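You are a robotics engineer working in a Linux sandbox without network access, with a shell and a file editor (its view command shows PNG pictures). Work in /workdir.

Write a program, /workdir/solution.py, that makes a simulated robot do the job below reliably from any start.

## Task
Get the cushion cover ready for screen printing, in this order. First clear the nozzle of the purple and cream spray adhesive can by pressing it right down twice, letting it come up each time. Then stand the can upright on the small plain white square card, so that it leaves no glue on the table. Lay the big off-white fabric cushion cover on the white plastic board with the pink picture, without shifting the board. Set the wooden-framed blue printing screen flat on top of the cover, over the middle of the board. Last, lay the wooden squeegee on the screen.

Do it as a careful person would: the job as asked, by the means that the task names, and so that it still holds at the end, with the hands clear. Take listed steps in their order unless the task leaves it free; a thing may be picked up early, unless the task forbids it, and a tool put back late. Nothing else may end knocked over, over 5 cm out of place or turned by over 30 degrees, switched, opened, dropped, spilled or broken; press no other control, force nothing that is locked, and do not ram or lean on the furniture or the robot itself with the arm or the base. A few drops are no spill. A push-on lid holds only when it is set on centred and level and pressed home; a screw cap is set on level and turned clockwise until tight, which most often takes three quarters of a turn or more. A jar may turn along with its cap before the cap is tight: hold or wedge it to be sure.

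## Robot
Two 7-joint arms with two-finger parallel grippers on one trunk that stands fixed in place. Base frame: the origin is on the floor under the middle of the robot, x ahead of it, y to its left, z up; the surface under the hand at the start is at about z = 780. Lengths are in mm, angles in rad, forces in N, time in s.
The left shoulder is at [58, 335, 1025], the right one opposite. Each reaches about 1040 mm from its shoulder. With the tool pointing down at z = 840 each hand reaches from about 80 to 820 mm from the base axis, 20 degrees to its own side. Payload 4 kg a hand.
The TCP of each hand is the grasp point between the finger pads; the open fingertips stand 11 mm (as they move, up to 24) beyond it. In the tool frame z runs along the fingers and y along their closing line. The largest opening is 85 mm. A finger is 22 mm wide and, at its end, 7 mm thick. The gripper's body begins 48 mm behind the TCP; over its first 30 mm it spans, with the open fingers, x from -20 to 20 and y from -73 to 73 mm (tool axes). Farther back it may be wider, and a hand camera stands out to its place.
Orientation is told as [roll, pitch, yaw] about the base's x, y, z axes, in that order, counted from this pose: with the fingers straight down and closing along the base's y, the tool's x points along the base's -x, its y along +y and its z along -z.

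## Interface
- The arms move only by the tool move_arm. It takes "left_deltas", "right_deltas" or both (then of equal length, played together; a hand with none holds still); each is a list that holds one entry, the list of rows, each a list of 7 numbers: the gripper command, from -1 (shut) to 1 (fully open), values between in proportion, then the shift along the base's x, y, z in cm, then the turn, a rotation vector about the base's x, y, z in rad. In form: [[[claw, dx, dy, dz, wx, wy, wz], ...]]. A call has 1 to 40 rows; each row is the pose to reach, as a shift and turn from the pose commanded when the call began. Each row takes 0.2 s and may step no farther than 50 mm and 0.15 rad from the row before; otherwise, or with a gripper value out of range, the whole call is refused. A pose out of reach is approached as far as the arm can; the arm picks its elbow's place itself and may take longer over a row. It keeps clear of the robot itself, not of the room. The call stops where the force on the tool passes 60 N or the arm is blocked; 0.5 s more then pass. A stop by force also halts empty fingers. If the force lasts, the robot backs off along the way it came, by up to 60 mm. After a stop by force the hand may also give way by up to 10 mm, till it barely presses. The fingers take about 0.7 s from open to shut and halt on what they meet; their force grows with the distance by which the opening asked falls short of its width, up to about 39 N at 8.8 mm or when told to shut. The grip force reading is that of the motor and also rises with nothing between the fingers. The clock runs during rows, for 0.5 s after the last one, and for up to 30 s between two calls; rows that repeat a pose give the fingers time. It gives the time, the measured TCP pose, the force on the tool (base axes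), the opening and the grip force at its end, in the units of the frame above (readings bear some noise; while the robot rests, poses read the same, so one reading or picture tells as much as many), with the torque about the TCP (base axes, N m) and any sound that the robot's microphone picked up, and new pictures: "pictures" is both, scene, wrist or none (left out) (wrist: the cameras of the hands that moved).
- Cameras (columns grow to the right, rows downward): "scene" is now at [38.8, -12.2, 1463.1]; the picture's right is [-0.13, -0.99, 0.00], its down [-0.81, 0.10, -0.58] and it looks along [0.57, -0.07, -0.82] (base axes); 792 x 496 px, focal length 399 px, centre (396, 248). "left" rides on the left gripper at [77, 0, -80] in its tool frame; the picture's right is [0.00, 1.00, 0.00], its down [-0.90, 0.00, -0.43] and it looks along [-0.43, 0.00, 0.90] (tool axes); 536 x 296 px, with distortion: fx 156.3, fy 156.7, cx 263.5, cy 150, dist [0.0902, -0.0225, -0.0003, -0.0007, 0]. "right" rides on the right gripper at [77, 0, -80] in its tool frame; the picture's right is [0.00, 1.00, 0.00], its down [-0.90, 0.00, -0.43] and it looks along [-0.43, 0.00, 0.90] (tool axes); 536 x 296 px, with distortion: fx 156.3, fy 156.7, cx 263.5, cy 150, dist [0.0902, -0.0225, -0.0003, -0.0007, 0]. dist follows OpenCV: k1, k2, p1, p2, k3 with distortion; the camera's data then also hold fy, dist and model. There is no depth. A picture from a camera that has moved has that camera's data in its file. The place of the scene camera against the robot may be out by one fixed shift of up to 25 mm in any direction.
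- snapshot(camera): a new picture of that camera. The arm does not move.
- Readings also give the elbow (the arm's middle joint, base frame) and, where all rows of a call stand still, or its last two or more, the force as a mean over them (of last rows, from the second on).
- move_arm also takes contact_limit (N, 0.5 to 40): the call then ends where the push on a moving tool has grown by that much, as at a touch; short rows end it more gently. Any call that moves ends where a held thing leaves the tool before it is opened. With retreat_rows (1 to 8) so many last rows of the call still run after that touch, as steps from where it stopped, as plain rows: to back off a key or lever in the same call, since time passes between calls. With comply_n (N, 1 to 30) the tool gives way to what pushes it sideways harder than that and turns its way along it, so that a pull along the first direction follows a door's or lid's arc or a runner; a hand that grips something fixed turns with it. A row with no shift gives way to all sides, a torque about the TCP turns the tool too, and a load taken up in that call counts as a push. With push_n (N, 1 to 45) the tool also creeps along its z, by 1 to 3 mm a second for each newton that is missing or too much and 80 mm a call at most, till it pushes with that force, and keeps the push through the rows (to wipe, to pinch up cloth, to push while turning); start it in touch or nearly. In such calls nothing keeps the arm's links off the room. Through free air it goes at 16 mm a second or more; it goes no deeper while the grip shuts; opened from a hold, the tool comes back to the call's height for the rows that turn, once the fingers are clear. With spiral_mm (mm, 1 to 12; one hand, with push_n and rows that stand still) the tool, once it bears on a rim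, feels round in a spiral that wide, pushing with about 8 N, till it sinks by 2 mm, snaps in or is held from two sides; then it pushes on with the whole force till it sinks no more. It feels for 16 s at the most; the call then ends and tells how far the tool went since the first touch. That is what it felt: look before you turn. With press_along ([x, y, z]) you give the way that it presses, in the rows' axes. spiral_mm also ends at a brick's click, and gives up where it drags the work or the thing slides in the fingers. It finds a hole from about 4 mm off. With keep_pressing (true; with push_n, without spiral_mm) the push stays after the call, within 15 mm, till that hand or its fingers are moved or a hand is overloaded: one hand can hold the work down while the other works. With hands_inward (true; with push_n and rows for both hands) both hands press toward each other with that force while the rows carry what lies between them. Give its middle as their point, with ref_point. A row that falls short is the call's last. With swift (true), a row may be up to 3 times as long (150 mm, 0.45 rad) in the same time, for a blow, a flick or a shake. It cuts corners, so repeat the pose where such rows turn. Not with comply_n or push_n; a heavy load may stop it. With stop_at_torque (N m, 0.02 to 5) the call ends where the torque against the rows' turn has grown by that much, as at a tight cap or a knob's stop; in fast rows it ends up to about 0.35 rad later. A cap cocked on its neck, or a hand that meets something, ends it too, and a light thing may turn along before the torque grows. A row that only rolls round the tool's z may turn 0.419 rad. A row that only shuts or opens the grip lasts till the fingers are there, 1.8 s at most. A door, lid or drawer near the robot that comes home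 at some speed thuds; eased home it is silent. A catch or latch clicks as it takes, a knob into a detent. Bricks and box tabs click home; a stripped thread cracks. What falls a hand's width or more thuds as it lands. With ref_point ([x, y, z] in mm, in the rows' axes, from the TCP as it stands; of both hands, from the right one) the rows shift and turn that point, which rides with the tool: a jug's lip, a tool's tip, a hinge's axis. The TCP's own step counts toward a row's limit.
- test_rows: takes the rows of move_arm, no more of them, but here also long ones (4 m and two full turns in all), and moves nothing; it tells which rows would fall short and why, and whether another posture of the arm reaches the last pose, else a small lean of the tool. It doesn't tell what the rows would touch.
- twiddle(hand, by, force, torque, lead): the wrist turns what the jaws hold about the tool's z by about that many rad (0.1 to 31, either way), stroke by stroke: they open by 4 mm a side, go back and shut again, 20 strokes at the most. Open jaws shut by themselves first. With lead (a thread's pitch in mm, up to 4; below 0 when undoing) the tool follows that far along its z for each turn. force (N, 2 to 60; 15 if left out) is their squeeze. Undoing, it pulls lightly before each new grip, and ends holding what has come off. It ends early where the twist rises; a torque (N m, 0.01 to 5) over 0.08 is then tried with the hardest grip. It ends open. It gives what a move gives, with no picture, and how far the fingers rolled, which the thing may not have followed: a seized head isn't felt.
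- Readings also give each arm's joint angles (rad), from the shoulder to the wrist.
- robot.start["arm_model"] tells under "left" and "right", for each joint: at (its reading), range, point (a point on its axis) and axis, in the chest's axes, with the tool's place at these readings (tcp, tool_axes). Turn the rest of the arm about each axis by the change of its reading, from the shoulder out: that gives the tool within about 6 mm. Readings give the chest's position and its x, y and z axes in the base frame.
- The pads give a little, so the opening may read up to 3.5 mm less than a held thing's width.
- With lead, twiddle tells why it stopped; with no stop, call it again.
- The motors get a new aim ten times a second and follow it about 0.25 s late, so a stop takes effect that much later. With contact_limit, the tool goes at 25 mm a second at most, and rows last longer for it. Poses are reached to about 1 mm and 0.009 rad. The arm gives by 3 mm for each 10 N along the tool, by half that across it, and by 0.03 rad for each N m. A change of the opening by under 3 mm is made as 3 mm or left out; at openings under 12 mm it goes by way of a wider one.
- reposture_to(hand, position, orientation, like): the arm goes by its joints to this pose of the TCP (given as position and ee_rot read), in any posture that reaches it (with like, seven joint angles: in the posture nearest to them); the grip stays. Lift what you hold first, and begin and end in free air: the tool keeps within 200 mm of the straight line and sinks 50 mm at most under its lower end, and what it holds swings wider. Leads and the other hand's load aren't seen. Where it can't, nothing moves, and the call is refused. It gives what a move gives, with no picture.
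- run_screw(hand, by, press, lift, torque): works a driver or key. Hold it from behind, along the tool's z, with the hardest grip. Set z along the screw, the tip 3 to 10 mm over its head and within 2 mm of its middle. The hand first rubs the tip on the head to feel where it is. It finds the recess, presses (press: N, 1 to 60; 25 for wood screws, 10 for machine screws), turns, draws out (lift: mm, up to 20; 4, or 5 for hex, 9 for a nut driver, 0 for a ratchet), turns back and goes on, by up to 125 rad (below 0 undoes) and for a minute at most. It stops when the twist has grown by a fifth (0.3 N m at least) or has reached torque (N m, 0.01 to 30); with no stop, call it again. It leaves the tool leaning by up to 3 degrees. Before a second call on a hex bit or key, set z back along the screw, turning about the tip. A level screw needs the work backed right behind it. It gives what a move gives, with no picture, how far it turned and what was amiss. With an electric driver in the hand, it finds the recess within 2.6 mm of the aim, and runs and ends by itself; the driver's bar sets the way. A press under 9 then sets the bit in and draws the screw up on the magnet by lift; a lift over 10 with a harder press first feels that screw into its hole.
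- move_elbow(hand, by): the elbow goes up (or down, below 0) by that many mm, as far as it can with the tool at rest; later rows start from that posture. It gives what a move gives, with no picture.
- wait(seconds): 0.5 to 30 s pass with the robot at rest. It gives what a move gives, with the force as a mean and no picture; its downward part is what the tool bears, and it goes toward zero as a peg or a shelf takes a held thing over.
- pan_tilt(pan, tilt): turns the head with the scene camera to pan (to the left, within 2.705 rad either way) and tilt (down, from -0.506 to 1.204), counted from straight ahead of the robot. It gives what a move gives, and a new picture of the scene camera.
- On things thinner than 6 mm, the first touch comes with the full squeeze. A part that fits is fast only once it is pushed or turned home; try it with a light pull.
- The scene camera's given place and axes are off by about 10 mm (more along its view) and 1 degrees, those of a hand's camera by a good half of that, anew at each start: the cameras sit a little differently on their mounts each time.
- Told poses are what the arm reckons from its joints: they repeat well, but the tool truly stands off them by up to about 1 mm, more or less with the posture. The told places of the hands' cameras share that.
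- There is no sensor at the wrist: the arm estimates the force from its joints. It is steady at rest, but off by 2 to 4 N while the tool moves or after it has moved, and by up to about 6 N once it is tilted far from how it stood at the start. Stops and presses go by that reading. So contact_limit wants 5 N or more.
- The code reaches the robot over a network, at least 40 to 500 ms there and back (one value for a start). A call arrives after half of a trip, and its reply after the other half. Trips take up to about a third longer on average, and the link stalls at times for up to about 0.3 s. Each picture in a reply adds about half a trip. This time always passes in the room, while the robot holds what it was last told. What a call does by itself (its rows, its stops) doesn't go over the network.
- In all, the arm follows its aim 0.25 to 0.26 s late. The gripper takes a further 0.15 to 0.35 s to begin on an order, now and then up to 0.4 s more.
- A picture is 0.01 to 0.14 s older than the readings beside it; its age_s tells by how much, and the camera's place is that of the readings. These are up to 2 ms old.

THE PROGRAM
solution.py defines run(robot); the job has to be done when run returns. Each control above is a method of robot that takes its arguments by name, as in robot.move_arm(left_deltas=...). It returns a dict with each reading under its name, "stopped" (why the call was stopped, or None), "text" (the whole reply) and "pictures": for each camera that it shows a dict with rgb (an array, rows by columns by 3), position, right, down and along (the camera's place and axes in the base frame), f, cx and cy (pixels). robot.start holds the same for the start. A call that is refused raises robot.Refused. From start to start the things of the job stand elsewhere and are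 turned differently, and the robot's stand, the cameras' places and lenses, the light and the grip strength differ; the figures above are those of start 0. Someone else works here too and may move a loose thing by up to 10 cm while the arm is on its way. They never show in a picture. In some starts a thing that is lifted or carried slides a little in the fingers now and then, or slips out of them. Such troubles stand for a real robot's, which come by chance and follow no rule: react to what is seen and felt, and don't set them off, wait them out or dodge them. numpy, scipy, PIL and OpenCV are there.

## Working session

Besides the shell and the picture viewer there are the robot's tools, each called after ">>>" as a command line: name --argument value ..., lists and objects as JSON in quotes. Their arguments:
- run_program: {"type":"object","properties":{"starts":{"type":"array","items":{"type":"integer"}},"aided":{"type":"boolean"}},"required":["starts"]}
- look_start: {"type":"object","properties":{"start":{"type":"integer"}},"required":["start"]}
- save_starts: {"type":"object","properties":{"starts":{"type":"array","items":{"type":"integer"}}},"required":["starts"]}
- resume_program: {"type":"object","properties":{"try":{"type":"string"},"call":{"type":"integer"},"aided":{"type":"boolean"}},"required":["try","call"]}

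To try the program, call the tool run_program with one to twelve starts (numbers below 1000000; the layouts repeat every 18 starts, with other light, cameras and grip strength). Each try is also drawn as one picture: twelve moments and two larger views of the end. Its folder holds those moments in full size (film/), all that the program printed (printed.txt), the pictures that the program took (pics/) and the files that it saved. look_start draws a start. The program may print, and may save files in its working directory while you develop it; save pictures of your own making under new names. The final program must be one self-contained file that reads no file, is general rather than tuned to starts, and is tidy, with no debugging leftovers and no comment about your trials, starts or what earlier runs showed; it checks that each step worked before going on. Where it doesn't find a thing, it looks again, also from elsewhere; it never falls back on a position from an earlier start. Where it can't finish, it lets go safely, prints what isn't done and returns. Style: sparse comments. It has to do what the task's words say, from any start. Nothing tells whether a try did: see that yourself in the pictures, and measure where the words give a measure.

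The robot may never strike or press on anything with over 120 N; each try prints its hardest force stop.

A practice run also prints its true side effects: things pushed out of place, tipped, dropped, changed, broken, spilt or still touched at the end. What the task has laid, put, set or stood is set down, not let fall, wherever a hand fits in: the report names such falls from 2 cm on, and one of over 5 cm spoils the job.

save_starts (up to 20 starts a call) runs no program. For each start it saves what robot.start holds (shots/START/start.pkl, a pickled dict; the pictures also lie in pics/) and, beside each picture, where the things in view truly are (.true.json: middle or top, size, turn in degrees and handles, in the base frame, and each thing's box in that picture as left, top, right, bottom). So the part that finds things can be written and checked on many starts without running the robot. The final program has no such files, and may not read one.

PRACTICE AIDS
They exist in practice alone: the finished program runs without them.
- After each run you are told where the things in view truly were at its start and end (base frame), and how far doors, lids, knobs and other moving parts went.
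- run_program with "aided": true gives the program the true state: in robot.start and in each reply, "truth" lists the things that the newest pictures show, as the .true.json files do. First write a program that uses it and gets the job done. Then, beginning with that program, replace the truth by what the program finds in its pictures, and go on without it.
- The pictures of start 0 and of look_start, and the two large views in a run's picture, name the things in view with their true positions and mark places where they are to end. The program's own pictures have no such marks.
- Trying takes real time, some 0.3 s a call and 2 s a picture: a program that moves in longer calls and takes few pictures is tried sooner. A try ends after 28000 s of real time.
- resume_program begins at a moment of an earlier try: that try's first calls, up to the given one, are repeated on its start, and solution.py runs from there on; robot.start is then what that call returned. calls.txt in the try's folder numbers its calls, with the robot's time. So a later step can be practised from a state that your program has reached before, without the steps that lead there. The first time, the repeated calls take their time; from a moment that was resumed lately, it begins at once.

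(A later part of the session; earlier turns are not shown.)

```bash
cd /workdir && cat src/a_head.py src/b_arm.py src/c_motion.py
```

```text
"""Get a cushion cover ready for screen printing. Lengths in mm, angles in rad, base frame."""
import itertools
from collections import namedtuple

import cv2
import numpy as np
from scipy import ndimage
from scipy.optimize import least_squares
from scipy.spatial.transform import Rotation

HANDS = ("left", "right")
OTHER = {"left": "right", "right": "left"}
SIDE = {"left": 1, "right": -1}
UP, LEVEL = np.array([0.0, 0.0, 1.0]), np.zeros(3)
TABLE = 780.0
OPEN = 85.0
FRONT = 120.0  # what lies nearer may touch the arms' columns

CAN_RADIUS, NOZZLE_TOP = 32.5, TABLE + 236
BAR, BAR_HEIGHT = 30.0, 20.0
SIZE = {"card": (210, 210), "board": (408, 287), "cover": (487, 470), "screen": (380, 300), "squeegee": (180, 92)}


class Stuck(Exception):
    """A step cannot be carried out."""


# ---------------------------------------------------------------- geometry

def norm(v):
    return float(np.linalg.norm(v))


def unit(v):
    return np.asarray(v, float) / norm(v)


def way(angle):
    return np.array([np.cos(angle), np.sin(angle), 0.0])


def heading(v):
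    return float(np.arctan2(v[1], v[0]))


def wrap(angle, period=2 * np.pi):
    return (angle + period / 2) % period - period / 2


def at(p, z=0.0):
    return np.array([p[0], p[1], z], float)


def cross(a, b):
    return np.array([a[1] * b[2] - a[2] * b[1], a[2] * b[0] - a[0] * b[2], a[0] * b[1] - a[1] * b[0]])


def rotation(vector):
    return cv2.Rodrigues(np.asarray(vector, float))[0]


def turn_between(a, b):
    return Rotation.from_matrix(b @ a.T).as_rotvec()


def rz(a):
    c, s = np.cos(a), np.sin(a)
    return np.array([[c, -s, 0], [s, c, 0], [0, 0, 1]])


def ry(a):
    c, s = np.cos(a), np.sin(a)
    return np.array([[c, 0, s], [0, 1, 0], [-s, 0, c]])


def tool(twist, lean=0.0, toward=None):
    """Tool axes: fingers down with the camera toward `twist`, then leaned to point `toward`."""
    axis = cross(way(twist if toward is None else toward), UP)
    return rotation(lean * axis) @ rz(twist) @ np.diag([1.0, -1.0, -1.0])


def swing_twist(R):
    axis = cross(-UP, R[:, 2])
    swing = axis / (norm(axis) + 1e-12) * np.arctan2(norm(axis), -R[2, 2])
    return swing, heading((rotation(-swing) @ R)[:, 0])


def tip_length(jaw):
    """How far the fingertips stand beyond the TCP at this opening."""
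    return 24 - 57.15 * (0.995 - np.sqrt(1 - (jaw / 114.3 - 0.103) ** 2))



# ---------------------------------------------------------------- arm model

SHOULDER = {hand: np.array([60.0, 332.0 * SIDE[hand], 1025.0]) for hand in HANDS}
UPPER_ARM, FOREARM, WRIST = 420.8, 314.4, 309.5
JOINT_LIMIT = np.array([3.0, 2.15, 3.0, 2.47, 3.0, 2.0, 3.0])
JOINT_SIGN = {"left": np.array([-1, 1, 1, 1, 1, 1, 1]), "right": np.array([1, 1, -1, 1, -1, 1, -1])}
FLANGE = np.diag([-1.0, -1.0, 1.0])
BASE_POSE = np.diag([-1.0, 1.0, -1.0])
HAND_BALLS = np.array([[0, 0, -309, 50], [0, 0, -255, 47], [0, 0, -200, 47], [0, 0, -150, 47], [0, 0, -105, 40],
                       [58, 25, -170, 25], [58, -25, -170, 25], [80, 0, -92, 30],
                       [0, 42, -68, 26], [0, -42, -68, 26]], float)
MAST = np.array([[-50, 0, z, 70] for z in range(900, 1400, 100)] + [[0, 0, 1470, 100]], float)


def ball_line(a, b, count, radius):
    return np.column_stack([a + np.outer(np.arange(count) / (count - 1), b - a), np.full(count, radius)])


def forward(hand, q):
    """Elbow, TCP and tool axes at the joint angles q."""
    a = np.asarray(q) * JOINT_SIGN[hand]
    R = rz(a[0]) @ ry(a[1]) @ rz(a[2])
    elbow = SHOULDER[hand] + UPPER_ARM * R[:, 2]
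    R = R @ ry(a[3])
    wrist = elbow + FOREARM * R[:, 2]
    R = R @ rz(a[4]) @ ry(a[5]) @ rz(a[6]) @ FLANGE
    return elbow, wrist + WRIST * R[:, 2], R


def zyz(M, sign):
    return [np.arctan2(sign * M[1, 2], sign * M[0, 2]), sign * np.arccos(np.clip(M[2, 2], -1, 1)),
            np.arctan2(sign * M[2, 1], -sign * M[2, 0])]


def inverse(hand, p, R, swivel=0.0, like=None):
    """Joint angles with the elbow up, swung outward by `swivel`; None where the pose is out of reach."""
    d = p - WRIST * R[:, 2] - SHOULDER[hand]
    r = norm(d)
    if not 250 < r < 726:
        return None
    u = d / r
    up = unit(UP - u[2] * u)
    out = np.cos(swivel) * up + np.sin(swivel) * SIDE[hand] * cross(up, u)
    along = (UPPER_ARM ** 2 - FOREARM ** 2 + r * r) / (2 * r)
    upper = (along * u + np.sqrt(UPPER_ARM ** 2 - along ** 2) * out) / UPPER_ARM
    fore = (d - UPPER_ARM * upper) / FOREARM
    hinge = unit(cross(upper, fore))
    W = np.array([cross(hinge, fore), hinge, fore]) @ R @ FLANGE
    roll = 0.0 if like is None else like[4] * JOINT_SIGN[hand][4]
    a = np.array(zyz(np.array([cross(hinge, upper), hinge, upper]).T, 1) + [np.arccos(upper @ fore)]
                 + zyz(W, 1 if W[:, 2] @ way(roll) > 0 else -1))
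    return a * JOINT_SIGN[hand] if (np.abs(a) < JOINT_LIMIT).all() else None


def arm_balls(hand, elbow, p, R, jaw):
    """Spheres (x, y, z, r) round the upper arm, forearm, hand and, last, the four of the fingers."""
    fingers = [[0, s * (jaw / 2 + y), z, r] for y, z, r in ((14, -28, 18), (4, 6, 12)) for s in (-1, 1)]
    own = np.vstack([HAND_BALLS, fingers])
    return np.vstack([ball_line(SHOULDER[hand], elbow, 8, 55)[1:], ball_line(elbow, p - WRIST * R[:, 2], 7, 48)[1:-1],
                      np.column_stack([own[:, :3] @ R.T + p, own[:, 3]])])


def body(hand, q, jaw=OPEN):
    return arm_balls(hand, *forward(hand, q), jaw)


def column(hand):
    return ball_line(SHOULDER[hand] - 260 * UP, SHOULDER[hand], 6, 50)


def gap(a, b):
    if not len(a) or not len(b):
        return np.inf
    return float((np.linalg.norm(a[:, None, :3] - b[None, :, :3], axis=2) - a[:, None, 3] - b[None, :, 3]).min())


def own_gap(hand, balls):
    """Clearance of an arm from the robot's fixed parts."""
    return min(gap(balls, np.vstack([MAST, column(OTHER[hand])])), gap(balls[10:], column(hand)))


def headroom(balls):
    """Clearance of an arm, but for its fingers, from the table."""
    return float((balls[:-4, 2] - balls[:-4, 3]).min() - TABLE)


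def strain(q):
    """A cost that grows near a stretched or folded elbow and near the wrist's limits."""
    return (4 * max(0.0, 0.6 - q[3]) + 4 * max(0.0, q[3] - 2.2) + 3 * max(0.0, abs(q[5]) - 1.7)
            + 1.5 * max(0.0, abs(q[6]) - 2.0) + 0.1 * abs(q[6]))


def effort(hand, poses, jaw, obstacles, reach=990.0):
    """The cost of following these poses (infinite if it cannot be done), and the arm's spheres at each."""
    worst, q, bodies = 0.0, None, []
    for p, R in poses:
        last, q = q, inverse(hand, p, R, like=q)
        if q is None:
            return np.inf, []
        bodies.append(body(hand, q, jaw))
        room = min(own_gap(hand, bodies[-1]), gap(bodies[-1], obstacles), headroom(bodies[-1]) + 25)
        if room < 12:
            return np.inf, []
        whirl = 0.0 if last is None else max(0.0, abs(q[4] - last[4]) - 0.5)
        stretch = max(0.0, norm(at(p - SHOULDER[hand])) - reach) / 10
        worst = max(worst, strain(q) + whirl + max(0.0, 45 - room) / 20 + stretch)
    return worst, bodies


def best_pair(lefts, rights, limit):
    """Of each hand's options (cost, choice, spheres), the cheapest two that keep apart: cost and choices."""
    best = (limit, None)
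    for left, right in sorted(itertools.product(lefts, rights), key=lambda pair: pair[0][0] + pair[1][0])[:1500]:
        cost = left[0] + right[0]
        if cost >= best[0]:
            break
        room = min(gap(a, b) for a, b in zip(left[2], right[2]))
        cost += max(0.0, 45 - room) / 10
        if room > 18 and cost < best[0]:
            best = (cost, (left[1], right[1]))
    return best


def turns_smoothly(hand, poses):
    q = None
    for p, R in poses:
        last, q = q, inverse(hand, p, R, like=q)
        if q is None or last is not None and abs(q[6] - last[6]) > 2:
            return False
    return True


def legs(hand, a, b):
    """Postures on the joints' straight way from a to b, so close that the arm takes no detour between them."""
    shares = np.linspace(0, 1, 9)
    points = np.array([forward(hand, a + s * (b - a))[1] for s in shares])
    chord = points[0] + np.outer(shares, points[-1] - points[0])
    if np.linalg.norm(points - chord, axis=1).max() < 110 and points[:, 2].min() > chord[:, 2].min() - 25:
        return [b]
    return legs(hand, a, (a + b) / 2) + legs(hand, (a + b) / 2, b)


def blend(hand, a, b, s):
    """The pose a fraction s of the way from a to b, twisting the way that the wrist allows."""
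    (swing_a, twist_a), (swing_b, twist_b) = swing_twist(a[1]), swing_twist(b[1])
    out_a, out_b = (heading(p - WRIST * R[:, 2] - SHOULDER[hand]) for p, R in (a[:2], b[:2]))
    twist_a, twist_b = out_a + wrap(twist_a - out_a), out_b + wrap(twist_b - out_b)
    if abs(wrap(twist_b - twist_a)) < 1.0:
        twist_b = twist_a + wrap(twist_b - twist_a)
    R = rotation(swing_a + s * (swing_b - swing_a)) @ tool(twist_a + s * (twist_b - twist_a))
    return a[0] + s * (b[0] - a[0]), R



# ---------------------------------------------------------------- motion

class Arms:
    """Moves the arms. A goal is (position, axes, opening); None or a missing entry keeps what is."""

    def __init__(self, robot):
        self.robot = robot
        self.now = robot.start
        self.aim = {hand: self.pose(hand) for hand in HANDS}
        self.jaw = {hand: min(self.width(hand), OPEN) for hand in HANDS}
        self.obstacles = np.zeros((0, 4))
        self.clicks = self.sags = 0

    def pose(self, hand):
        R = Rotation.from_euler("xyz", self.now[hand + "_ee_rot"]).as_matrix() @ BASE_POSE
        return np.array(self.now[hand + "_position"], float), R

    def joints(self, hand):
        return np.array(self.now[hand + "_joint angles"], float)

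    def width(self, hand):
        return self.now[hand + "_width"]

    def push(self, hand):
        """How hard the hand presses down."""
        return self.now[hand + "_contact_force"][2]

    def holding(self, hand):
        return self.width(hand) > self.jaw[hand] + 1.5

    def balls(self, hand):
        return arm_balls(hand, np.array(self.now[hand + "_elbow"], float), *self.pose(hand), self.width(hand))

    def whole(self):
        return np.vstack([self.balls(hand) for hand in HANDS] + [column(hand) for hand in HANDS])

    def path(self, goals, step=45.0, turn=0.14, hold=0):
        """Rows (position, axes, opening) through each hand's list of goals, the hands in step."""
        goals = {hand: g if isinstance(g, list) else [g] for hand, g in goals.items()}
        rows = {hand: [] for hand in goals}
        here = {hand: (*self.aim[hand], self.jaw[hand]) for hand in goals}
        for k in range(max(map(len, goals.values()))):
            there, count = {}, 1
            for hand, g in goals.items():
                given = tuple(g[min(k, len(g) - 1)]) + (None, None)
                there[hand] = tuple(old if new is None else new for old, new in zip(here[hand], given))
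                axes = [blend(hand, here[hand], there[hand], s)[1] for s in np.linspace(0, 1, 5)]
                angle = 4 * max(norm(turn_between(a, b)) for a, b in zip(axes, axes[1:]))
                count = max(count, int(np.ceil(max(norm(there[hand][0] - here[hand][0]) / step, angle / turn))))
            for hand in goals:
                rows[hand] += [(*blend(hand, here[hand], there[hand], i / count), there[hand][2])
                               for i in range(1, count + 1)]
            here = there
        return {hand: r + r[-1:] * hold for hand, r in rows.items()}

    def deltas(self, rows):
        def row(hand, p, R, jaw):
            p0, R0 = self.aim[hand]
            return [float(x) for x in (2 * jaw / OPEN - 1, *(p - p0) / 10, *turn_between(R0, R))]
        return {hand + "_deltas": [[row(hand, *r) for r in rs]] for hand, rs in rows.items()}

    def reachable(self, rows):
        every = len(next(iter(rows.values()))) // 40 + 1
        reply = self.robot.test_rows(**self.deltas({hand: r[::-every][::-1] for hand, r in rows.items()}))
        return "fall short" not in reply["text"]

    def play(self, rows, **options):
        """Runs the rows; False if they were stopped or fell short."""
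        for first in range(0, len(next(iter(rows.values()))), 40):
            part = {hand: r[first:first + 40] for hand, r in rows.items()}
            self.now = self.robot.move_arm(**self.deltas(part), **options)
            self.clicks += "click" in str(self.now.get("heard"))
            done = not self.now["stopped"] and "out of reach" not in self.now["text"]
            for hand, r in part.items():
                self.jaw[hand] = r[-1][2]
                loaded = done and "push_n" not in options and norm(self.pose(hand)[0] - r[-1][0]) > 4
                self.aim[hand] = r[-1][:2] if loaded else self.pose(hand)
            if not done:
                return False
        return True

    def move(self, goals, step=45.0, turn=0.14, hold=0, **options):
        return self.play(self.path(goals, step, turn, hold), **options)

    def must(self, goals, **options):
        if not self.move(goals, **options):
            raise Stuck("the arm could not follow its path")

    def grip(self, jaw, *hands):
        self.move({hand: (None, None, jaw) for hand in hands}, hold=2)

    def shift(self, by, *hands):
        self.move({hand: (self.aim[hand][0] + by,) for hand in hands}, step=25)

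    def lower(self, heights):
        """Lowers the hands to these heights or till they bear on something; False if that comes early."""
        def left():
            return max(self.pose(hand)[0][2] - z for hand, z in heights.items())

        for limit in (8, 12, 16):
            before = left()
            self.move({hand: (at(self.aim[hand][0], z),) for hand, z in heights.items()}, step=5, contact_limit=limit)
            if left() < 7 or before - left() < 2:
                break
        return left() < 7

    def clearance(self, hand, q):
        balls = body(hand, q, self.jaw[hand])
        return min(own_gap(hand, balls), gap(balls, self.obstacles), headroom(balls) - 25,
                   (balls[-4:, 2] - balls[-4:, 3]).min() - TABLE - 20, gap(balls, self.balls(OTHER[hand])))

    def posture(self, hand, p, R):
        options = [(swivel, inverse(hand, p, R, swivel)) for swivel in (0, 0.3, -0.3, 0.6, 0.9)]
        options = [(abs(swivel) + strain(q) + max(0, 40 - self.clearance(hand, q)) / 15, k, q)
                   for k, (swivel, q) in enumerate(options) if q is not None]
        return min(options)[2] if options else None

    def swing(self, hand, q):
        _, p, R = forward(hand, q)
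        angles = Rotation.from_matrix(R @ BASE_POSE).as_euler("xyz")
        self.now = self.robot.reposture_to(hand=hand, position=p.tolist(), orientation=angles.tolist(), like=q.tolist())
        self.aim[hand] = self.pose(hand)
        if self.now["stopped"]:
            raise Stuck("the arm met something on its way")

    def routes(self, hand, goal):
        """Lists of postures that lead to the goal posture, the clear and short ones first."""
        def raised(q):
            _, p, R = forward(hand, q)
            found = (inverse(hand, at(p, max(p[2] + 40, z)) - back * unit(at(p - SHOULDER[hand])), R)
                     for z in (NOZZLE_TOP + 90, TABLE + 200) for back in (0, 60, 120))
            return [v for v in found if v is not None][:1]

        def rating(route):
            qs = [start] + route
            ends = min(self.clearance(hand, start), self.clearance(hand, goal))
            least = min(self.clearance(hand, q) for a, b in zip(qs, qs[1:]) for q in np.linspace(a, b, 14))
            return max(0.0, min(45.0, ends - 3) - least) + 0.1 * len(route)

        start, rest = self.joints(hand), [inverse(hand, *rest_pose(hand))]
        vias = ([], raised(goal), raised(start), raised(start) + raised(goal), rest,
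                raised(start) + rest + raised(goal))
        return sorted((via + [goal] for via in vias), key=rating)

    def travel(self, hand, p, R):
        """Takes an empty hand through free air to a pose, in a posture with the elbow up."""
        goal = self.posture(hand, p, R)
        if goal is None:
            raise Stuck("a pose is out of reach")
        if np.abs(goal - self.joints(hand)).max() < 0.25 and self.move({hand: (p, R)}):
            return
        for attempt in range(4):
            route = [self.joints(hand)] + self.routes(hand, goal)[attempt]
            try:
                for q in [q for a, b in zip(route, route[1:]) for q in legs(hand, a, b)]:
                    self.swing(hand, q)
                return
            except self.robot.Refused:
                continue
        self.must({hand: [(at(self.aim[hand][0], max(self.aim[hand][0][2], p[2])),), (p, R)]})

    def in_turn(self, poses):
        """The hands in the order in which their ways to these poses keep clearest of the other arm."""
        def room(order):
            first, second = (ways[hand] for hand in order)
            return min(60, *(gap(balls, second[0]) for balls in first), *(gap(balls, first[-1]) for balls in second))

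        if len(poses) == 1:
            return list(poses)
        ways = {hand: [body(hand, q) for q in np.linspace(self.joints(hand), inverse(hand, *pose), 8)]
                for hand, pose in poses.items()}
        return max(itertools.permutations(poses), key=room)

    def rest(self, *hands):
        for hand in self.in_turn({hand: rest_pose(hand) for hand in hands or HANDS}):
            p, R = rest_pose(hand)
            if norm(self.pose(hand)[0] - p) > 10 or norm(turn_between(self.pose(hand)[1], R)) > 0.1:
                self.travel(hand, p, R)
            if self.jaw[hand] != OPEN:
                self.grip(OPEN, hand)


def rest_pose(hand):
    """High and to the side, with the hand's camera overlooking the table."""
    return np.array([520.0, 450.0 * SIDE[hand], 1150.0]), tool(-0.25 * SIDE[hand], 0.65)


def resting(hand):
    return body(hand, inverse(hand, *rest_pose(hand)))
```

```bash
cd /workdir && cat src/h_flat.py src/j_run.py
```

```text
# ---------------------------------------------------------------- the screen and the squeegee

Hold = namedtuple("Hold", "jaw width tip carry places")
Grasp = namedtuple("Grasp", "hand point twist roll lean")

# The opening to come with, the width held, the fingertips' height, the height carried, and the places
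# to hold: point, twist and roll in the thing's own axes, and a cost. The squeegee is held by its
# handle's back and by the low step above its blade.
HOLDS = {
    "screen": Hold(54.0, BAR - 1, 1.5, 38.0, [((0, 135), 0, 0, 0), ((0, -135), 0, 0, 0),
                                              ((175, 0), np.pi / 2, 0, 8), ((-175, 0), np.pi / 2, 0, 8)]),
    "squeegee": Hold(OPEN, 69.0, 9.5, 38.0, [((0, 10), 0, 0, 0), ((0, 10), 0, -0.13, 3),
                                             ((0, 4), 0, 0, 4), ((0, -2), 0, 0, 12)]),
}
FRAME_PLACES = ([((x, y), 0, 0, abs(x) / 200) for x in (-105, 0, 105) for y in (-135, 135)]
                + [((x, y), np.pi / 2, 0, 0.5 + abs(y) / 200) for x in (-175, 175) for y in (-65, 0, 65)])
HOVER, SQUEEZE = 115.0, 11.0


def grasp_pose(name, grasp, thing, lift, tilt=LEVEL):
    hold = HOLDS[name]
    R = rotation(tilt + grasp.roll * way(thing.yaw)) @ tool(thing.yaw + grasp.twist, grasp.lean)
    height = hold.tip + grasp.roll * hold.width / 2 + 10 * np.cos(grasp.lean) + 11 * abs(np.sin(grasp.lean))
    pad = at(thing.centre + rz(thing.yaw) @ at(grasp.point), TABLE + lift + height)
    return pad - (tip_length(hold.width) - 10) * R[:, 2], R


def between(name, a, b, s):
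    """A fraction s of the way from a to b, bowing out where it would pass close to the robot."""
    centre, yaw = a.centre + s * (b.centre - a.centre), a.yaw + s * (b.yaw - a.yaw)
    bow = np.clip(FRONT + 35 - outline(centre, yaw, SIZE[name])[:, 0].min(), 0, 500 * min(s, 1 - s))
    return Thing(centre + [bow, 0, 0], yaw)


def carried(name, start, goal, shares=np.linspace(0, 1, 7)):
    """Stages (thing, lift) on the way from start to goal."""
    return [(between(name, start, goal, s), HOLDS[name].carry) for s in shares]


def crowding(eyes, name, grasp):
    """A cost for open fingers that would come down near, or on, the other raised thing."""
    other = "screen" if name == "squeegee" else "squeegee"
    p, R = grasp_pose(name, grasp, eyes[name], 0)
    tips = [p + R @ (i * 11, j * (HOLDS[name].jaw / 2 + 7), 12) for i in (-1, 1) for j in (-1, 1)]
    room = [distance_to(outline(*eyes[other], SIZE[other]), tip) for tip in tips]
    if other == "screen":
        room = np.abs(np.add(room, BAR / 2)) - BAR / 2
    return 2 * np.clip(7 - min(room), 0, 20)


def path_cost(eyes, name, start, goal):
    """A cost for what the carried thing would pass over or brush on its way."""
    posts = np.array([at(eyes["can"].centre, CAN_RADIUS)] + [at(SHOULDER[hand], 55) for hand in HANDS])
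    cost = 0.0
    for s in np.linspace(0.1, 1, 10):
        corners = outline(*between(name, start, goal, s), SIZE[name])
        room = min(distance_to(corners, post) - post[2] for post in posts)
        cost = max(cost, np.inf if room < 8 else max(0.0, 35 - room) / 10)
        if name == "screen" and apart(corners, outline(*eyes["squeegee"], SIZE["squeegee"])) <= 0:
            cost = max(cost, 4.0)
    return cost


def takes(eyes, name, hand, places, obstacles):
    """Yields the grasps that a hand can take on a thing where it lies: their own cost, the effort and the grasp."""
    start, (lift, tilt) = eyes[name], eyes.seat(name, eyes[name])
    for (point, twist, roll, cost), flip, k in itertools.product(places, (0, np.pi), range(-5, 6)):
        grasp = Grasp(hand, point, twist + flip, roll, 0.2 * k)
        first = grasp_effort(name, grasp, obstacles, (start, HOVER), (start, lift, tilt))[0]
        if first < np.inf:
            yield cost + 1.5 * abs(grasp.lean) + (lift < BAR_HEIGHT / 2) * crowding(eyes, name, grasp), first, grasp


def grasp_effort(name, grasp, obstacles, *stages):
    return effort(grasp.hand, [grasp_pose(name, grasp, *stage) for stage in stages], HOLDS[name].jaw, obstacles, 930)


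def move_effort(eyes, name, grasp, obstacles, goal):
    """The effort of a whole move by this grasp, and the arm's spheres on the way."""
    start, on_way = eyes[name], carried(name, eyes[name], goal)
    if (grasp_effort(name, grasp, obstacles, (goal, 0))[0] == np.inf
            or not turns_smoothly(grasp.hand, [grasp_pose(name, grasp, *stage) for stage in on_way])):
        return np.inf, []
    stages = (start, HOVER), (start, *eyes.seat(name, start)), *on_way, (goal, 0), (goal, HOVER)
    return grasp_effort(name, grasp, obstacles, *stages)


def plan_single(arms, eyes, name, goals, banned):
    """The cheapest grasp, and goal out of (thing, cost), with which one hand can move a flat thing."""
    obstacles = {hand: np.vstack([arms.obstacles, resting(OTHER[hand])]) for hand in HANDS}
    options = [(cost + extra + first, cost + extra, grasp, goal) for hand in HANDS
               for cost, first, grasp in takes(eyes, name, hand, HOLDS[name].places, obstacles[hand])
               for goal, extra in goals if grasp not in banned]
    best = (np.inf, None)
    for bound, cost, grasp, goal in sorted(options, key=lambda option: option[0]):
        if bound >= best[0]:
            break
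        cost += move_effort(eyes, name, grasp, obstacles[grasp.hand], goal)[0]
        if cost < best[0]:
            best = (cost, ((grasp,), goal))
    return best[1]


def plan_double(arms, eyes, name, goals, banned):
    """Likewise with a grasp for each hand, for a grip that is too weak to hold the screen level alone."""
    def options(hand, goal):
        rated = [(cost, grasp, *move_effort(eyes, name, grasp, arms.obstacles, goal)) for cost, _, grasp in found[hand]]
        return [(cost + worst, grasp, bodies) for cost, grasp, worst, bodies in rated if worst < np.inf]

    found = {hand: [take for take in takes(eyes, name, hand, FRAME_PLACES, arms.obstacles) if take[2] not in banned]
             for hand in HANDS}
    least = sum(min((cost + first for cost, first, _ in found[hand]), default=np.inf) for hand in HANDS)
    best = (np.inf, None)
    for goal, cost in sorted(goals, key=lambda goal: goal[1]):
        if cost + least >= best[0]:
            break
        extra, grasps = best_pair(*(options(hand, goal) for hand in HANDS), best[0] - cost)
        if grasps:
            best = (cost + extra, (grasps, goal))
    return best[1]


def plan_move(arms, eyes, name, goals, banned):
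    """Grasps and a goal. A screen that keeps sagging goes by both hands, if need be by way of a nearer place."""
    tries = [(plan_single, goals)]
    if name == "screen" and arms.sags >= 2:
        tries = [(plan_double, goals), (plan_single, handy_places(eyes))] + tries
    for planner, places in tries:
        places = [(goal, cost + path_cost(eyes, name, eyes[name], goal)) for goal, cost in places]
        plan = planner(arms, eyes, name, places, banned)
        if plan:
            return plan
    raise Stuck(f"no hand can take the {name} where it has to go")


def droop(arms, eyes, hand, thing, gripped, pose):
    """How far the held screen has tipped since the view `gripped`, taken at `pose`; large if it is lost."""
    (p0, R0), (p1, R1), now = pose, arms.pose(hand), eyes.view(hand)
    points = grid(thing.centre, (150, 110), 4, TABLE + 2, thing.yaw) - p0
    axis = cross(UP, R0[:, 1] * np.sign(R0[:, 1] @ (thing.centre - at(p0))))
    match, angle = max((likeness(gripped, p0 + points, now, p1 + points @ (R1 @ R0.T @ rotation(a * axis)).T), a)
                       for a in np.arange(0, 0.2, 0.01))
    return angle if match > 0.4 else 1.0


def may_drag(eyes, goal):
    """Whether the screen's way to a goal leads over nothing else, so that its far edge may slide on the table."""
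    others = [outline(*eyes[name], SIZE[name]) for name in SIZE if name != "screen"]
    return all(apart(outline(*thing, SIZE["screen"]), other) > 0
               for thing, _ in carried("screen", eyes["screen"], goal) for other in others)


def holds(arms, grasps, name):
    return all(abs(arms.width(grasp.hand) - HOLDS[name].width) < 5 for grasp in grasps)


def in_hand(arms, name, grasp):
    """Where the hand has the thing by this grasp."""
    p, R = arms.pose(grasp.hand)
    yaw = swing_twist(R)[1] - grasp.twist
    return Thing(at(p - grasp_pose(name, grasp, Thing(np.zeros(3), yaw), 0)[0]), yaw)


def grasp_paths(name, grasps, *stages):
    return {grasp.hand: [grasp_pose(name, grasp, *stage) for stage in stages] for grasp in grasps}


def grasp_heights(name, grasps, *stage):
    return {grasp.hand: grasp_pose(name, grasp, *stage)[0][2] for grasp in grasps}


def carry_flat(arms, eyes, name, grasps, goal):
    """Carries the gripped thing by stages; ends early if it slips or sags."""
    hand, start = grasps[0].hand, eyes[name]
    watched = name == "screen" and len(grasps) == 1 and not may_drag(eyes, goal)
    gripped, pose = eyes.view(hand) if watched else None, arms.pose(hand)
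    length = max(norm(goal.centre - start.centre), 250 * abs(goal.yaw - start.yaw))
    steps = np.linspace(0, 1, int(length / 20) + 2)
    for part in [steps[:1]] + np.array_split(steps[1:], int(length / 130) + 1):
        paths = grasp_paths(name, grasps, *carried(name, start, goal, part))
        if not arms.move(paths, step=8 if part[0] == 0 else 45, hold=1) or not holds(arms, grasps, name):
            return
        if watched and droop(arms, eyes, hand, start, gripped, pose) > 0.085:
            arms.sags += 1
            return


def move_flat(arms, eyes, name, goals, done):
    """Takes a flat thing to one of goals() until done() holds."""
    hold, banned = HOLDS[name], set()
    for _ in range(12):
        grasps, goal = plan_move(arms, eyes, name, goals(), banned)
        hands = {grasp.hand: grasp_pose(name, grasp, eyes[name], HOVER) for grasp in grasps}
        arms.rest(*map(OTHER.get, hands))
        for hand in arms.in_turn(hands):
            arms.travel(hand, *hands[hand])
        if not eyes.still(name):
            continue
        start, (lift, tilt) = eyes[name], eyes.seat(name, eyes[name])
        whole_way = grasp_paths(name, grasps, (start, lift, tilt), *carried(name, start, goal), (goal, 0))
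        if not arms.reachable(arms.path(whole_way)):
            banned.update(grasps)
            continue
        arms.must({g.hand: (*grasp_pose(name, g, start, lift + 35, tilt), hold.jaw) for g in grasps}, step=25, hold=1)
        if not arms.lower(grasp_heights(name, grasps, start, 0.8 * lift, tilt)):
            arms.shift(2 * UP, *hands)
        arms.grip(hold.width - SQUEEZE, *hands)
        if holds(arms, grasps, name):
            carry_flat(arms, eyes, name, grasps, goal)
        set_down = holds(arms, grasps, name)
        eyes[name] = in_hand(arms, name, grasps[0])
        if any(map(arms.holding, hands)):
            arms.lower(grasp_heights(name, grasps, eyes[name], eyes.seat(name, eyes[name])[0]))
        arms.grip(hold.jaw, *hands)
        arms.shift(HOVER * UP, *hands)
        if len(hands) > 1:
            arms.rest()
        eyes.look()
        eyes.find(name)
        if set_down and done():
            return
    raise Stuck(f"the {name} did not get to its place")


def in_the_way(eyes, name, thing):
    """How far a thing reaches into the room that is needed to lay the cover, or to pick up the squeegee for that."""
    corners = outline(*thing, SIZE[name])
    depth = 60 - apart(corners, cover_sweep(eyes))
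    if name == "screen" and in_the_way(eyes, "squeegee", eyes["squeegee"]) > 0:
        depth = max(depth, 28 - apart(corners, outline(*eyes["squeegee"], SIZE["squeegee"])))
    return depth


def free_places(eyes, name, turns, suits):
    """Yields the free places on the table that suit, with costs."""
    start = eyes[name]
    neighbours = [outline(*eyes[other], SIZE[other]) for other in ("card", *HOLDS) if other != name]
    for distance, k, turn in itertools.product(range(30, 480, 25), range(24), turns):
        thing = Thing(start.centre + distance * way(k * np.pi / 12), start.yaw + turn)
        corners = outline(*thing, SIZE[name])
        if suits(thing) and min(apart(corners, other) for other in neighbours) > 38:
            cost = distance / 100 + 0.4 * abs(turn) + 25 * eyes.clutter(thing, np.add(SIZE[name], 20))
            yield thing, cost + max(0.0, 150 - distance_to(corners, eyes["can"].centre)) / 25


def shoulder_distances(thing):
    return [norm(at(thing.centre - shoulder)) for shoulder in SHOULDER.values()]


def parking_places(eyes, name):
    """Places for a thing that is in the way, with costs."""
    turns, places = (0, 0.8, -0.8, 1.57, -1.57) if name == "squeegee" else (0,), []
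    for thing, cost in free_places(eyes, name, turns, lambda thing: in_the_way(eyes, name, thing) < -12):
        if name == "squeegee":
            screen_way = [eyes["screen"].centre, eyes["board"].centre]
            cost += max(0.0, 220 - apart(outline(*thing, SIZE[name]), screen_way)) / 60
            cost += max(0.0, min(shoulder_distances(thing)) - 670) / 40
        places.append((thing, cost))
    return sorted(places, key=lambda place: place[1])[:40]


def handy_places(eyes):
    """Places beside the cover to which the screen can be slid, the cheaper the nearer they are to both arms."""
    sweep = cover_sweep(eyes)
    places = free_places(eyes, "screen", (0, 0.5, -0.5, 1.0, -1.0),
                         lambda thing: apart(outline(*thing, SIZE["screen"]), sweep) > 15)
    places = [(thing, cost + max(shoulder_distances(thing)) / 20) for thing, cost in places if may_drag(eyes, thing)]
    yield from sorted(places, key=lambda place: place[1])[:40]


def make_room(arms, eyes):
    """Moves aside what lies in the cover's way; False if nothing does."""
    def blocks(name):
        return in_the_way(eyes, name, eyes[name]) > 0

    if not any(map(blocks, HOLDS)):
        return False
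    for name in filter(blocks, HOLDS):
        move_flat(arms, eyes, name, lambda: parking_places(eyes, name), lambda: not blocks(name))
    return True


def turns_to(start, target, centre, weight):
    """Goals at a centre in every orientation, those along the target's long side the cheapest."""
    turns = [wrap(target.yaw + k * np.pi / 12 - start.yaw) for k in range(24)]
    return [(Thing(centre, start.yaw + turn), 0.3 * abs(turn) + weight * abs(np.sin(start.yaw + turn - target.yaw)))
            for turn in turns]


def screen_on_board(eyes, slack=0.0):
    return norm(eyes["screen"].centre - eyes["board"].centre) < 12 + slack


def set_screen(arms, eyes):
    """Where the reach leaves the screen askew on the board, a second move turns it."""
    for _ in range(2):
        move_flat(arms, eyes, "screen", lambda: turns_to(eyes["screen"], eyes["board"], eyes["board"].centre, 8),
                  lambda: screen_on_board(eyes))
        if abs(wrap(eyes["screen"].yaw - eyes["board"].yaw, np.pi)) < 0.4:
            return


def squeegee_on_screen(eyes, slack=0.0):
    return bool(inside(outline(*eyes["squeegee"], SIZE["squeegee"]), eyes["screen"], SIZE["screen"], slack - BAR).all())


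def lay_squeegee(arms, eyes):
    move_flat(arms, eyes, "squeegee", lambda: turns_to(eyes["squeegee"], eyes["screen"], eyes["screen"].centre, 0),
              lambda: squeegee_on_screen(eyes))


# ---------------------------------------------------------------- the job

STEPS = {
    clear_nozzle: "clear the nozzle",
    stand_can: "stand the can on the card",
    lay_cover: "lay the cover on the board",
    set_screen: "set the screen on the cover",
    lay_squeegee: "lay the squeegee on the screen",
}


def undone(eyes):
    """The steps whose results no longer hold with the hands away."""
    eyes.review("can", "card", "squeegee", "screen")
    checks = {stand_can: can_on_card, set_screen: screen_on_board, lay_squeegee: squeegee_on_screen}
    return [step for step, check in checks.items() if not check(eyes, slack=10)]


def let_go(arms):
    """Sets down whatever is held and takes the hands away; False if they are not free to go."""
    try:
        holding = list(filter(arms.holding, HANDS))
        if holding:
            arms.lower({hand: arms.pose(hand)[0][2] - 50 for hand in holding})
            arms.grip(min(OPEN, max(map(arms.width, holding)) + 25), *holding)
        for hand in HANDS:
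            if arms.pose(hand)[0][2] < NOZZLE_TOP - 30:
                arms.shift(40 * UP - 90 * arms.pose(hand)[1][:, 2], hand)
        arms.rest()
    except (Stuck, arms.robot.Refused) as trouble:
        print(f"The hands could not be taken away: {trouble}.")
        return False
    return True


def run(robot):
    arms, todo = Arms(robot), list(STEPS)
    eyes = Eyes(arms)
    for _ in range(4):
        try:
            if not eyes.ready:
                eyes.survey()
            while todo:
                todo[0](arms, eyes)
                del todo[0]
            todo = undone(eyes)
        except Exception as trouble:  # whatever the cause, nothing may stay in the hands
            print(f"Trouble: {trouble}.")
        if not let_go(arms) or not todo:
            break
    if todo:
        print(f"Not done: {'; '.join(STEPS[step] for step in todo)}.")
```

```bash
cd /workdir && cat src/d_view.py src/e_find.py
```

```text
# ---------------------------------------------------------------- pictures

def ramp(x, low, high):
    return np.clip((x - low) / (high - low), 0, 1).astype(np.float32)


def grid(centre, half, pitch, z, yaw=0.0):
    """Points of a level patch; the first index runs along `yaw`."""
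    u, v = (np.arange(-int(h / pitch), int(h / pitch) + 1) * pitch for h in np.broadcast_to(half, 2))
    return at(centre, z) + u[:, None, None] * way(yaw) + v[None, :, None] * way(yaw + np.pi / 2)


def outline(centre, yaw, size):
    """The four corners of a rectangle, counterclockwise."""
    return np.array([at(centre) + i * size[0] / 2 * way(yaw) + j * size[1] / 2 * way(yaw + np.pi / 2)
                     for i, j in ((1, 1), (-1, 1), (-1, -1), (1, -1))])


def distance_to(points, p):
    """From a point to the hull of some points, seen from above; below 0 inside it."""
    hull = cv2.convexHull(np.asarray(points, np.float32)[:, :2].copy())
    return -cv2.pointPolygonTest(hull, (float(p[0]), float(p[1])), True)


def apart(a, b):
    """The gap between the hulls of two sets of points; below 0 where they overlap."""
    return distance_to((np.asarray(a)[:, None] - np.asarray(b)).reshape(-1, 3), (0, 0))


class Lens:
    """What is learnt about a camera: how it sits on its mount and how it shows white."""

    def __init__(self, name):
        self.name, self.error, self.white = name, np.zeros(6), None
        self.spread = [15, 15, 20, 15, 15, 15] if name == "scene" else [6, 6, 7, 9, 9, 9]


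class View:
    def __init__(self, lens, picture, robot):
        self.lens, self.rgb = lens, np.asarray(picture["rgb"], np.float32)
        self.told = np.array(picture["position"], float), np.array([picture[k] for k in ("right", "down", "along")]).T
        fx, fy = picture["f"], picture.get("fy", picture["f"])
        self.K = np.array([[fx, 0, picture["cx"]], [0, fy, picture["cy"]], [0, 0, 1]])
        self.dist = np.array(picture.get("dist", np.zeros(5)), float)
        self.robot, self.layers = robot, {}
        self.mask()

    def pose(self, error=None):
        error = self.lens.error if error is None else error
        return self.told[0] + self.told[1] @ error[:3], self.told[1] @ rotation(error[3:] / 1000)

    def rays(self, pixels):
        flat = cv2.undistortPoints(np.asarray(pixels, float).reshape(-1, 1, 2), self.K, self.dist)[:, 0]
        return np.column_stack([flat, np.ones(len(flat))])

    def land(self, rays, z=TABLE, error=None):
        origin, axes = self.pose(error)
        d = rays @ axes.T
        return origin + d * (z - origin[2]) / d[:, 2:]

    def project(self, points):
        origin, axes = self.pose()
        c = ((points - origin) @ axes).astype(np.float32)
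        x, y = (c[..., k] / np.maximum(c[..., 2], 1) for k in (0, 1))
        r2 = x * x + y * y
        bend = 1 + np.minimum(r2, 3.6) * (self.dist[0] + self.dist[1] * np.minimum(r2, 3.6))
        return np.stack([self.K[0, 0] * x * bend + self.K[0, 2], self.K[1, 1] * y * bend + self.K[1, 2]], -1)

    def mask(self, balls=()):
        """Marks the pixels that show the robot or these spheres as of no use."""
        balls = np.vstack([self.robot + [0, 0, 0, 12 if self.lens.name == "scene" else 3], np.reshape(balls, (-1, 4))])
        (h, w), (origin, axes) = self.rgb.shape[:2], self.pose()
        rays = self.rays(np.mgrid[2:w:4, 2:h:4].T)
        rays = rays / np.linalg.norm(rays, axis=1, keepdims=True) @ axes.T
        far = np.linalg.norm(balls[:, :3] - origin, axis=1)
        seen = (far > balls[:, 3] + 30) | (np.arange(len(balls)) >= len(self.robot))
        depth = rays @ (balls[seen, :3] - origin).T
        hit = ((depth > 0) & (far[seen] ** 2 - depth ** 2 < balls[seen, 3] ** 2)).any(1)
        hit = cv2.dilate(hit.reshape(h // 4, w // 4).astype(np.float32), np.ones((3, 3)))
        self.free = 1 - cv2.resize(hit, (w, h), interpolation=cv2.INTER_NEAREST)
        if self.lens.name != "scene":
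            self.free[-22:] = 0

    def sample(self, image, points):
        """The image's values at the points, and a weight that tells how well each is seen."""
        pixels = np.clip(self.project(points), -9999, 9999).astype(np.float32)
        flat = pixels.reshape(-1, pixels.shape[-2], 2)
        values = cv2.remap(image, flat, None, cv2.INTER_LINEAR, borderMode=cv2.BORDER_REPLICATE)
        weight = cv2.remap(self.free, flat, None, cv2.INTER_LINEAR)
        origin, axes = self.pose()
        sharp = np.minimum(self.K[0, 0] / np.maximum((points - origin) @ axes[:, 2], 1), 1.0)
        shape = points.shape[:-1]
        return values.reshape(shape + image.shape[2:]), (weight.reshape(shape) > 0.99) * sharp.astype(np.float32) ** 2


def pattern(view, plane):
    """The fine detail that a view shows on a plane, and where it sees that plane."""
    image, weight = view.sample(view.rgb, plane)
    return cv2.GaussianBlur(image, (0, 0), 0.9) - cv2.GaussianBlur(image, (0, 0), 3.5), weight > 0.015


def bare_table(views, plane):
    """From 0 to 1: how well the views agree that each point of the plane is bare table."""
    def mean(x):
        return cv2.GaussianBlur(x.sum(2), (0, 0), 3)

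    total = count = 0
    for (a, seen_a), (b, seen_b) in itertools.combinations([pattern(view, plane) for view in views], 2):
        total = total + mean(a * b) / np.sqrt((mean(a * a) + 10) * (mean(b * b) + 10)) * (seen_a & seen_b)
        count = count + (seen_a & seen_b)
    return np.where(count > 0, ramp(total / np.maximum(count, 1), 0.3, 0.55), 0.6)


def likeness(a, points_a, b, points_b):
    """Correlation of what two views show at these points."""
    (u, seen_u), (v, seen_v) = a.sample(a.rgb, points_a), b.sample(b.rgb, points_b)
    seen = (seen_u > 0) & (seen_v > 0)
    if seen.sum() < 50:
        return 0.0
    u, v = u[seen] - u[seen].mean(0), v[seen] - v[seen].mean(0)
    return float((u * v).sum() / (norm(u) * norm(v) + 1e-6))


def calibrate(views):
    """Finds the cameras' mounting errors from the table's pattern; tells how many patches then agree."""
    lenses = list(dict.fromkeys(view.lens for view in views))
    spread = np.concatenate([lens.spread for lens in lenses])
    for pitch, reach in ((5.0, 14), (3.0, 5), (2.5, 3)):
        plane = grid((680, 0), (520, 900), pitch, TABLE)
        maps = [pattern(view, plane) for view in views]
        pairs = []
        for a, b in itertools.combinations(range(len(views)), 2):
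            found = np.array(list(matches(maps[a], maps[b], reach)))
            if len(found):
                ends = (plane[0, 0] + np.column_stack([found[:, k:k + 2] * pitch, 0 * found[:, 0]]) for k in (0, 2))
                pairs.append([(views[k], views[k].rays(views[k].project(p))) for k, p in zip((a, b), ends)])

        def misfit(x):
            errors = dict(zip(lenses, x.reshape(-1, 6)))
            spots = [[view.land(rays, TABLE, errors[view.lens])[:, :2] for view, rays in pair] for pair in pairs]
            return np.concatenate([(a - b).ravel() / (pitch / 3) for a, b in spots] + [x / spread])

        x = np.concatenate([lens.error for lens in lenses])
        for loss in ("soft_l1", "cauchy"):
            x = least_squares(misfit, x, loss=loss, x_scale=spread, max_nfev=20).x
        for lens, error in zip(lenses, x.reshape(-1, 6)):
            lens.error = error
    return int((np.abs(misfit(x)) < 2).sum() // 2)


def matches(a, b, reach, half=13):
    """Yields row and column in a, then in b, of the patches that two maps share."""
    wide = half + reach
    both = cv2.erode((a[1] & b[1]).astype(np.uint8), np.ones((2 * half + 1,) * 2))
    for i, j in itertools.product(*(range(wide, size - wide, 2 * half) for size in both.shape)):
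        if not both[i, j]:
            continue
        patch = a[0][i - half:i + half + 1, j - half:j + half + 1]
        fit = cv2.matchTemplate(b[0][i - wide:i + wide + 1, j - wide:j + wide + 1], patch, cv2.TM_CCOEFF_NORMED)
        r, c = np.unravel_index(fit.argmax(), fit.shape)
        if fit[r, c] > 0.55 and 0 < r < 2 * reach and 0 < c < 2 * reach:
            bends = [2 * fit[r, c] - fit[r - k, c - m] - fit[r + k, c + m]
                     for k, m in ((1, 0), (0, 1), (1, 1), (1, -1))]
            if min(bends) > 0.04:
                yield (i, j, i + r - reach + (fit[r + 1, c] - fit[r - 1, c]) / (2 * bends[0]),
                       j + c - reach + (fit[r, c + 1] - fit[r, c - 1]) / (2 * bends[1]))


# ---------------------------------------------------------------- finding things

Thing = namedtuple("Thing", "centre yaw")
Patch = namedtuple("Patch", "colour size height inside around side", defaults=(0.0,))

COLOURS = {
    "white": lambda r, g, b, low, high: ramp(low, 0.55, 0.75) * ramp(high - low, 0.24, 0.14),
    "pink": lambda r, g, b, low, high: ramp(r - g, 0.05, 0.15) * ramp(b - g, 0.0, 0.06) * ramp(r, 0.6, 0.75),
    "paper": lambda r, g, b, low, high: ramp(r, 0.6, 0.78) * ramp(b, 0.55, 0.72),
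    "blue": lambda r, g, b, low, high: ramp(b - r, 0.0, 0.35),
    "wood": lambda r, g, b, low, high: ramp(r - b, 0.15, 0.3) * ramp(g - b, 0.08, 0.17),
    "orange": lambda r, g, b, low, high: ramp(r - g, 0.14, 0.4) * ramp(g - b, 0.08, 0.17),
    "purple": lambda r, g, b, low, high: ramp((np.minimum(r, b) - g) / (high + 0.05), 0, 0.14) * ramp(high, 0.7, 0.55),
    "cream": lambda r, g, b, low, high: ramp(low, 0.35, 0.58) * ramp(high - low, 0.35, 0.25),
}

# The patches of colour on each flat thing; the first one gives the edges.
LOOKS = {
    "board": [Patch("paper", SIZE["board"], 2, 1, -0.6), Patch("pink", (200, 180), 2, 0.6, 0)],
    "cover": [Patch("white", SIZE["cover"], 2, 1, -0.5)],
    "card": [Patch("white", SIZE["card"], 1, 1, -1)],
    "screen": [Patch("blue", (275, 193), 2, 1, -0.5), Patch("wood", (340, 260), 12, 0, 0.3)],
    "squeegee": [Patch("orange", (180, 22), 8, 1, -0.6, -35), Patch("wood", (180, 64), 20, 1, -0.2, 10)],
}
LEAST_MATCH = {"can": 0.4, "board": 0.38, "cover": 0.45, "card": 0.45, "screen": 0.35, "squeegee": 0.24}
SYMMETRY = {"board": np.pi, "cover": np.pi / 2, "card": np.pi / 2, "screen": np.pi, "squeegee": 2 * np.pi}


def balance(views):
    """Takes the brightest broad area on the table as each camera's white."""
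    for lens in {view.lens for view in views}:
        colours = []
        for view in views:
            if view.lens is lens:
                image, weight = view.sample(view.rgb, grid((650, 0), (450, 750), 10, TABLE))
                colours.append(image[weight > 0])
        colours = np.vstack(colours)
        lens.white = np.median(colours[colours.min(1) >= np.percentile(colours.min(1), 85)], axis=0)


def layer(view, colour):
    if colour not in view.layers:
        image = view.rgb / view.lens.white
        view.layers[colour] = COLOURS[colour](*np.moveaxis(image, 2, 0), image.min(2), image.max(2))
    return view.layers[colour]


def evidence(views, colour, points, bulge=0.0):
    """From -1 (not this colour) over 0 (unseen) to 1, for each point, or `bulge` nearer to each camera."""
    seen = []
    for view in views:
        toward = (view.pose()[0] - points) * [1, 1, 0]
        toward /= np.linalg.norm(toward, axis=-1, keepdims=True) + 1
        seen.append(view.sample(layer(view, colour), points + bulge * toward))
    return sum((2 * value - 1) * weight for value, weight in seen) / (sum(weight for _, weight in seen) + 1e-6)


def inside(points, thing, size, margin=0.0):
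    d = points - thing.centre
    return ((np.abs(d @ way(thing.yaw)) < size[0] / 2 + margin)
            & (np.abs(d @ way(thing.yaw + np.pi / 2)) < size[1] / 2 + margin))


def on_frame(points, screen, margin):
    return inside(points, screen, SIZE["screen"], margin) & ~inside(points, screen, SIZE["screen"], -BAR - margin)


def perch(squeegee, screen):
    """How far the screen's frame raises the squeegee's middle where it lies on it, and the tilt that it gives it."""
    middle = squeegee.centre + 10 * way(squeegee.yaw + np.pi / 2)
    points = grid(squeegee.centre, np.divide(SIZE["squeegee"], 2), 5, 0, squeegee.yaw).reshape(-1, 3)
    borne = points[on_frame(points, screen, -3)]
    if len(borne) < 3:
        return 0.0, LEVEL
    overhang = distance_to(borne, middle)
    if overhang < 1:
        return BAR_HEIGHT, LEVEL
    downhill = unit(at([distance_to(borne, middle + step) - overhang for step in np.eye(3)[:2]]))
    slope = BAR_HEIGHT / (overhang + ((points - middle) @ downhill).max())
    return BAR_HEIGHT - slope * overhang, slope * cross(UP, downhill)


def search(views, name, centre, half, known=(), lift=0.0):
    """The best match of a flat thing's colours, and its score. `known` lists rectangles with a fixed evidence."""
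    patches, pitch = LOOKS[name], max(4.0, max(SIZE[name]) / 55)
    reach = norm(SIZE[name]) / 2 + 30
    plane, window = grid(centre, np.add(half, reach), pitch, 0), grid((0, 0), reach, pitch, 0)
    maps = [evidence(views, patch.colour, plane + (TABLE + lift + patch.height) * UP) for patch in patches]
    for thing, size, value in known:
        maps[0][inside(plane, thing, size)] = value
    best = (-1.0, None)
    for yaw in np.arange(0, max(SYMMETRY[name], np.pi), np.pi / 36):
        total = 0
        for patch, image in zip(patches, maps):
            spot = Thing(patch.side * way(yaw + np.pi / 2), yaw)
            core = inside(window, spot, patch.size, -3)
            rim = inside(window, spot, patch.size, 22) & ~inside(window, spot, patch.size, 3)
            kernel = (patch.inside * core / core.sum() + patch.around * rim / rim.sum()).astype(np.float32)
            total = total + cv2.matchTemplate(image, kernel, cv2.TM_CCORR)
        i, j = np.unravel_index(total.argmax(), total.shape)
        score = total[i, j] / sum(abs(patch.inside) + abs(patch.around) for patch in patches)
        if score > best[0]:
            best = (float(score), Thing(plane[i + len(window) // 2, j + len(window) // 2], yaw))
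    return best


def edge_points(views, colour, a, b, z, reach):
    """Where the colour ends, near the line from a to b with the colour on its left: points and weights."""
    along = unit(b - a)
    out, count = cross(along, UP), max(2, int(norm(b - a) / 22))
    offsets = np.arange(-reach - 4, reach + 5.0)
    stations = at(a, z) + np.outer((np.arange(count * 5) + 0.5) / (count * 5), b - a)
    points, weights = np.zeros((0, 3)), np.zeros(0)
    for view in views:
        samples = view.sample(layer(view, colour), stations[:, None] + offsets[:, None] * out)
        value, weight = (x.reshape(count, 5, -1) for x in samples)
        profile = ndimage.gaussian_filter1d(value.mean(1), 1.0)
        fall = profile[:, :-8] - profile[:, 8:]
        near = np.clip(fall - 0.7 * fall.max(1, keepdims=True), 0, None)
        near *= np.abs(np.arange(fall.shape[1]) - fall.argmax(1)[:, None]) < 6
        offset = near @ offsets[4:-4] / (near.sum(1) + 1e-9)
        weight = weight.min((1, 2)) * fall.max(1) ** 2
        good = (fall.max(1) > 0.3) & (weight > 0)
        points = np.vstack([points, (stations[2::5] - z * UP + offset[:, None] * out)[good]])
        weights = np.concatenate([weights, weight[good]])
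    return points, weights


def sharpen(views, name, thing, lift=0.0, near=None):
    """Fits a flat thing's rectangle to the edges that the pictures show, or to those near a point."""
    patch = LOOKS[name][0]
    for reach in (16, 7) if near is None else (30, 14, 7):
        corners = outline(thing.centre + patch.side * way(thing.yaw + np.pi / 2), thing.yaw, patch.size)
        rows = []
        for a, b in zip(corners, np.roll(corners, -1, 0)):
            out = cross(unit(b - a), UP)
            for p, weight in zip(*edge_points(views, patch.colour, a, b, TABLE + lift + patch.height, reach)):
                if near is None or norm(p - near) < 150:
                    rows.append([out[0], out[1], cross(p - thing.centre, out)[2] / 100, (p - a) @ out, weight])
        if len(rows) < 6:
            break
        rows, x = np.array(rows), np.zeros(3)
        A, offset, trust = rows[:, :3], rows[:, 3], rows[:, 4] / rows[:, 4].mean()
        for scale in (reach, reach / 2, 2.5, 2.5):
            weighted = A.T * trust / (1 + ((A @ x - offset) / scale) ** 2)
            x = np.linalg.solve(weighted @ A + 0.02 * np.eye(3), weighted @ offset)
        thing = Thing(thing.centre + at(x), thing.yaw + x[2] / 100)
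    return thing


def can_balls(centre):
    return ball_line(at(centre, TABLE + 20), at(centre, NOZZLE_TOP - 28), 8, CAN_RADIUS + 5)


def search_can(views, centre, half):
    """The place of the standing can by its purple foot and cream body, and the score."""
    plane = grid(centre, half, 5.0, TABLE)
    foot = sum(evidence(views, "purple", plane + z * UP, 30) for z in (12, 30, 48)) / 3
    label = sum(evidence(views, "cream", plane + z * UP, 30) for z in (85, 110, 135, 160)) / 4
    total = cv2.GaussianBlur(0.6 * foot + 0.4 * label, (0, 0), 2.0)
    i, j = np.unravel_index(total.argmax(), total.shape)
    return float(total[i, j]), Thing(at(plane[i, j]), 0.0)


def sharpen_can(views, thing):
    """Fits the can's axis to its outline in the pictures."""
    centre = thing.centre
    for reach in (22, 8):
        offsets, heights = np.arange(-reach - 6, reach + 6.1, 0.5), np.arange(12, 180, 3.0)
        shifts = grid((0, 0), reach, 0.5, 0)
        total = np.zeros(shifts.shape[:2])
        for view in views:
            sight = at(centre - view.pose()[0])
            for side in (-1, 1):
                out = way(heading(sight) + side * np.arccos(-CAN_RADIUS / max(norm(sight), CAN_RADIUS)))
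                points = at(centre, TABLE) + heights[:, None, None] * UP + (CAN_RADIUS + offsets[:, None]) * out
                colour, weight = view.sample(view.rgb / view.lens.white, points)
                colour = ndimage.uniform_filter1d(colour, 5, axis=0)
                step = np.minimum(np.linalg.norm(colour[:, 8:] - colour[:, :-8], axis=2), 0.45)
                profile = (step * np.sqrt(weight.min(1, keepdims=True))).sum(0)
                total += np.interp(shifts @ out, offsets[4:-4], profile)
        total -= 0.002 * total.max() * np.linalg.norm(shifts, axis=2)
        centre = centre + shifts[np.unravel_index(total.argmax(), total.shape)]
    return Thing(centre, 0.0)


def can_skin(centre, facing, foot):
    """Points on the side of the can's upper part that is turned against `facing`."""
    heights = np.arange(150, 236, 1.5)
    radii = np.interp(heights, (183, 200, 213, 219, 236), (CAN_RADIUS, 25, 14, 6, 6))
    around = np.array([way(facing + np.pi + a) for a in np.linspace(-0.7, 0.7, 15)])
    return at(centre, foot) + heights[:, None, None] * UP + radii[:, None, None] * around
```

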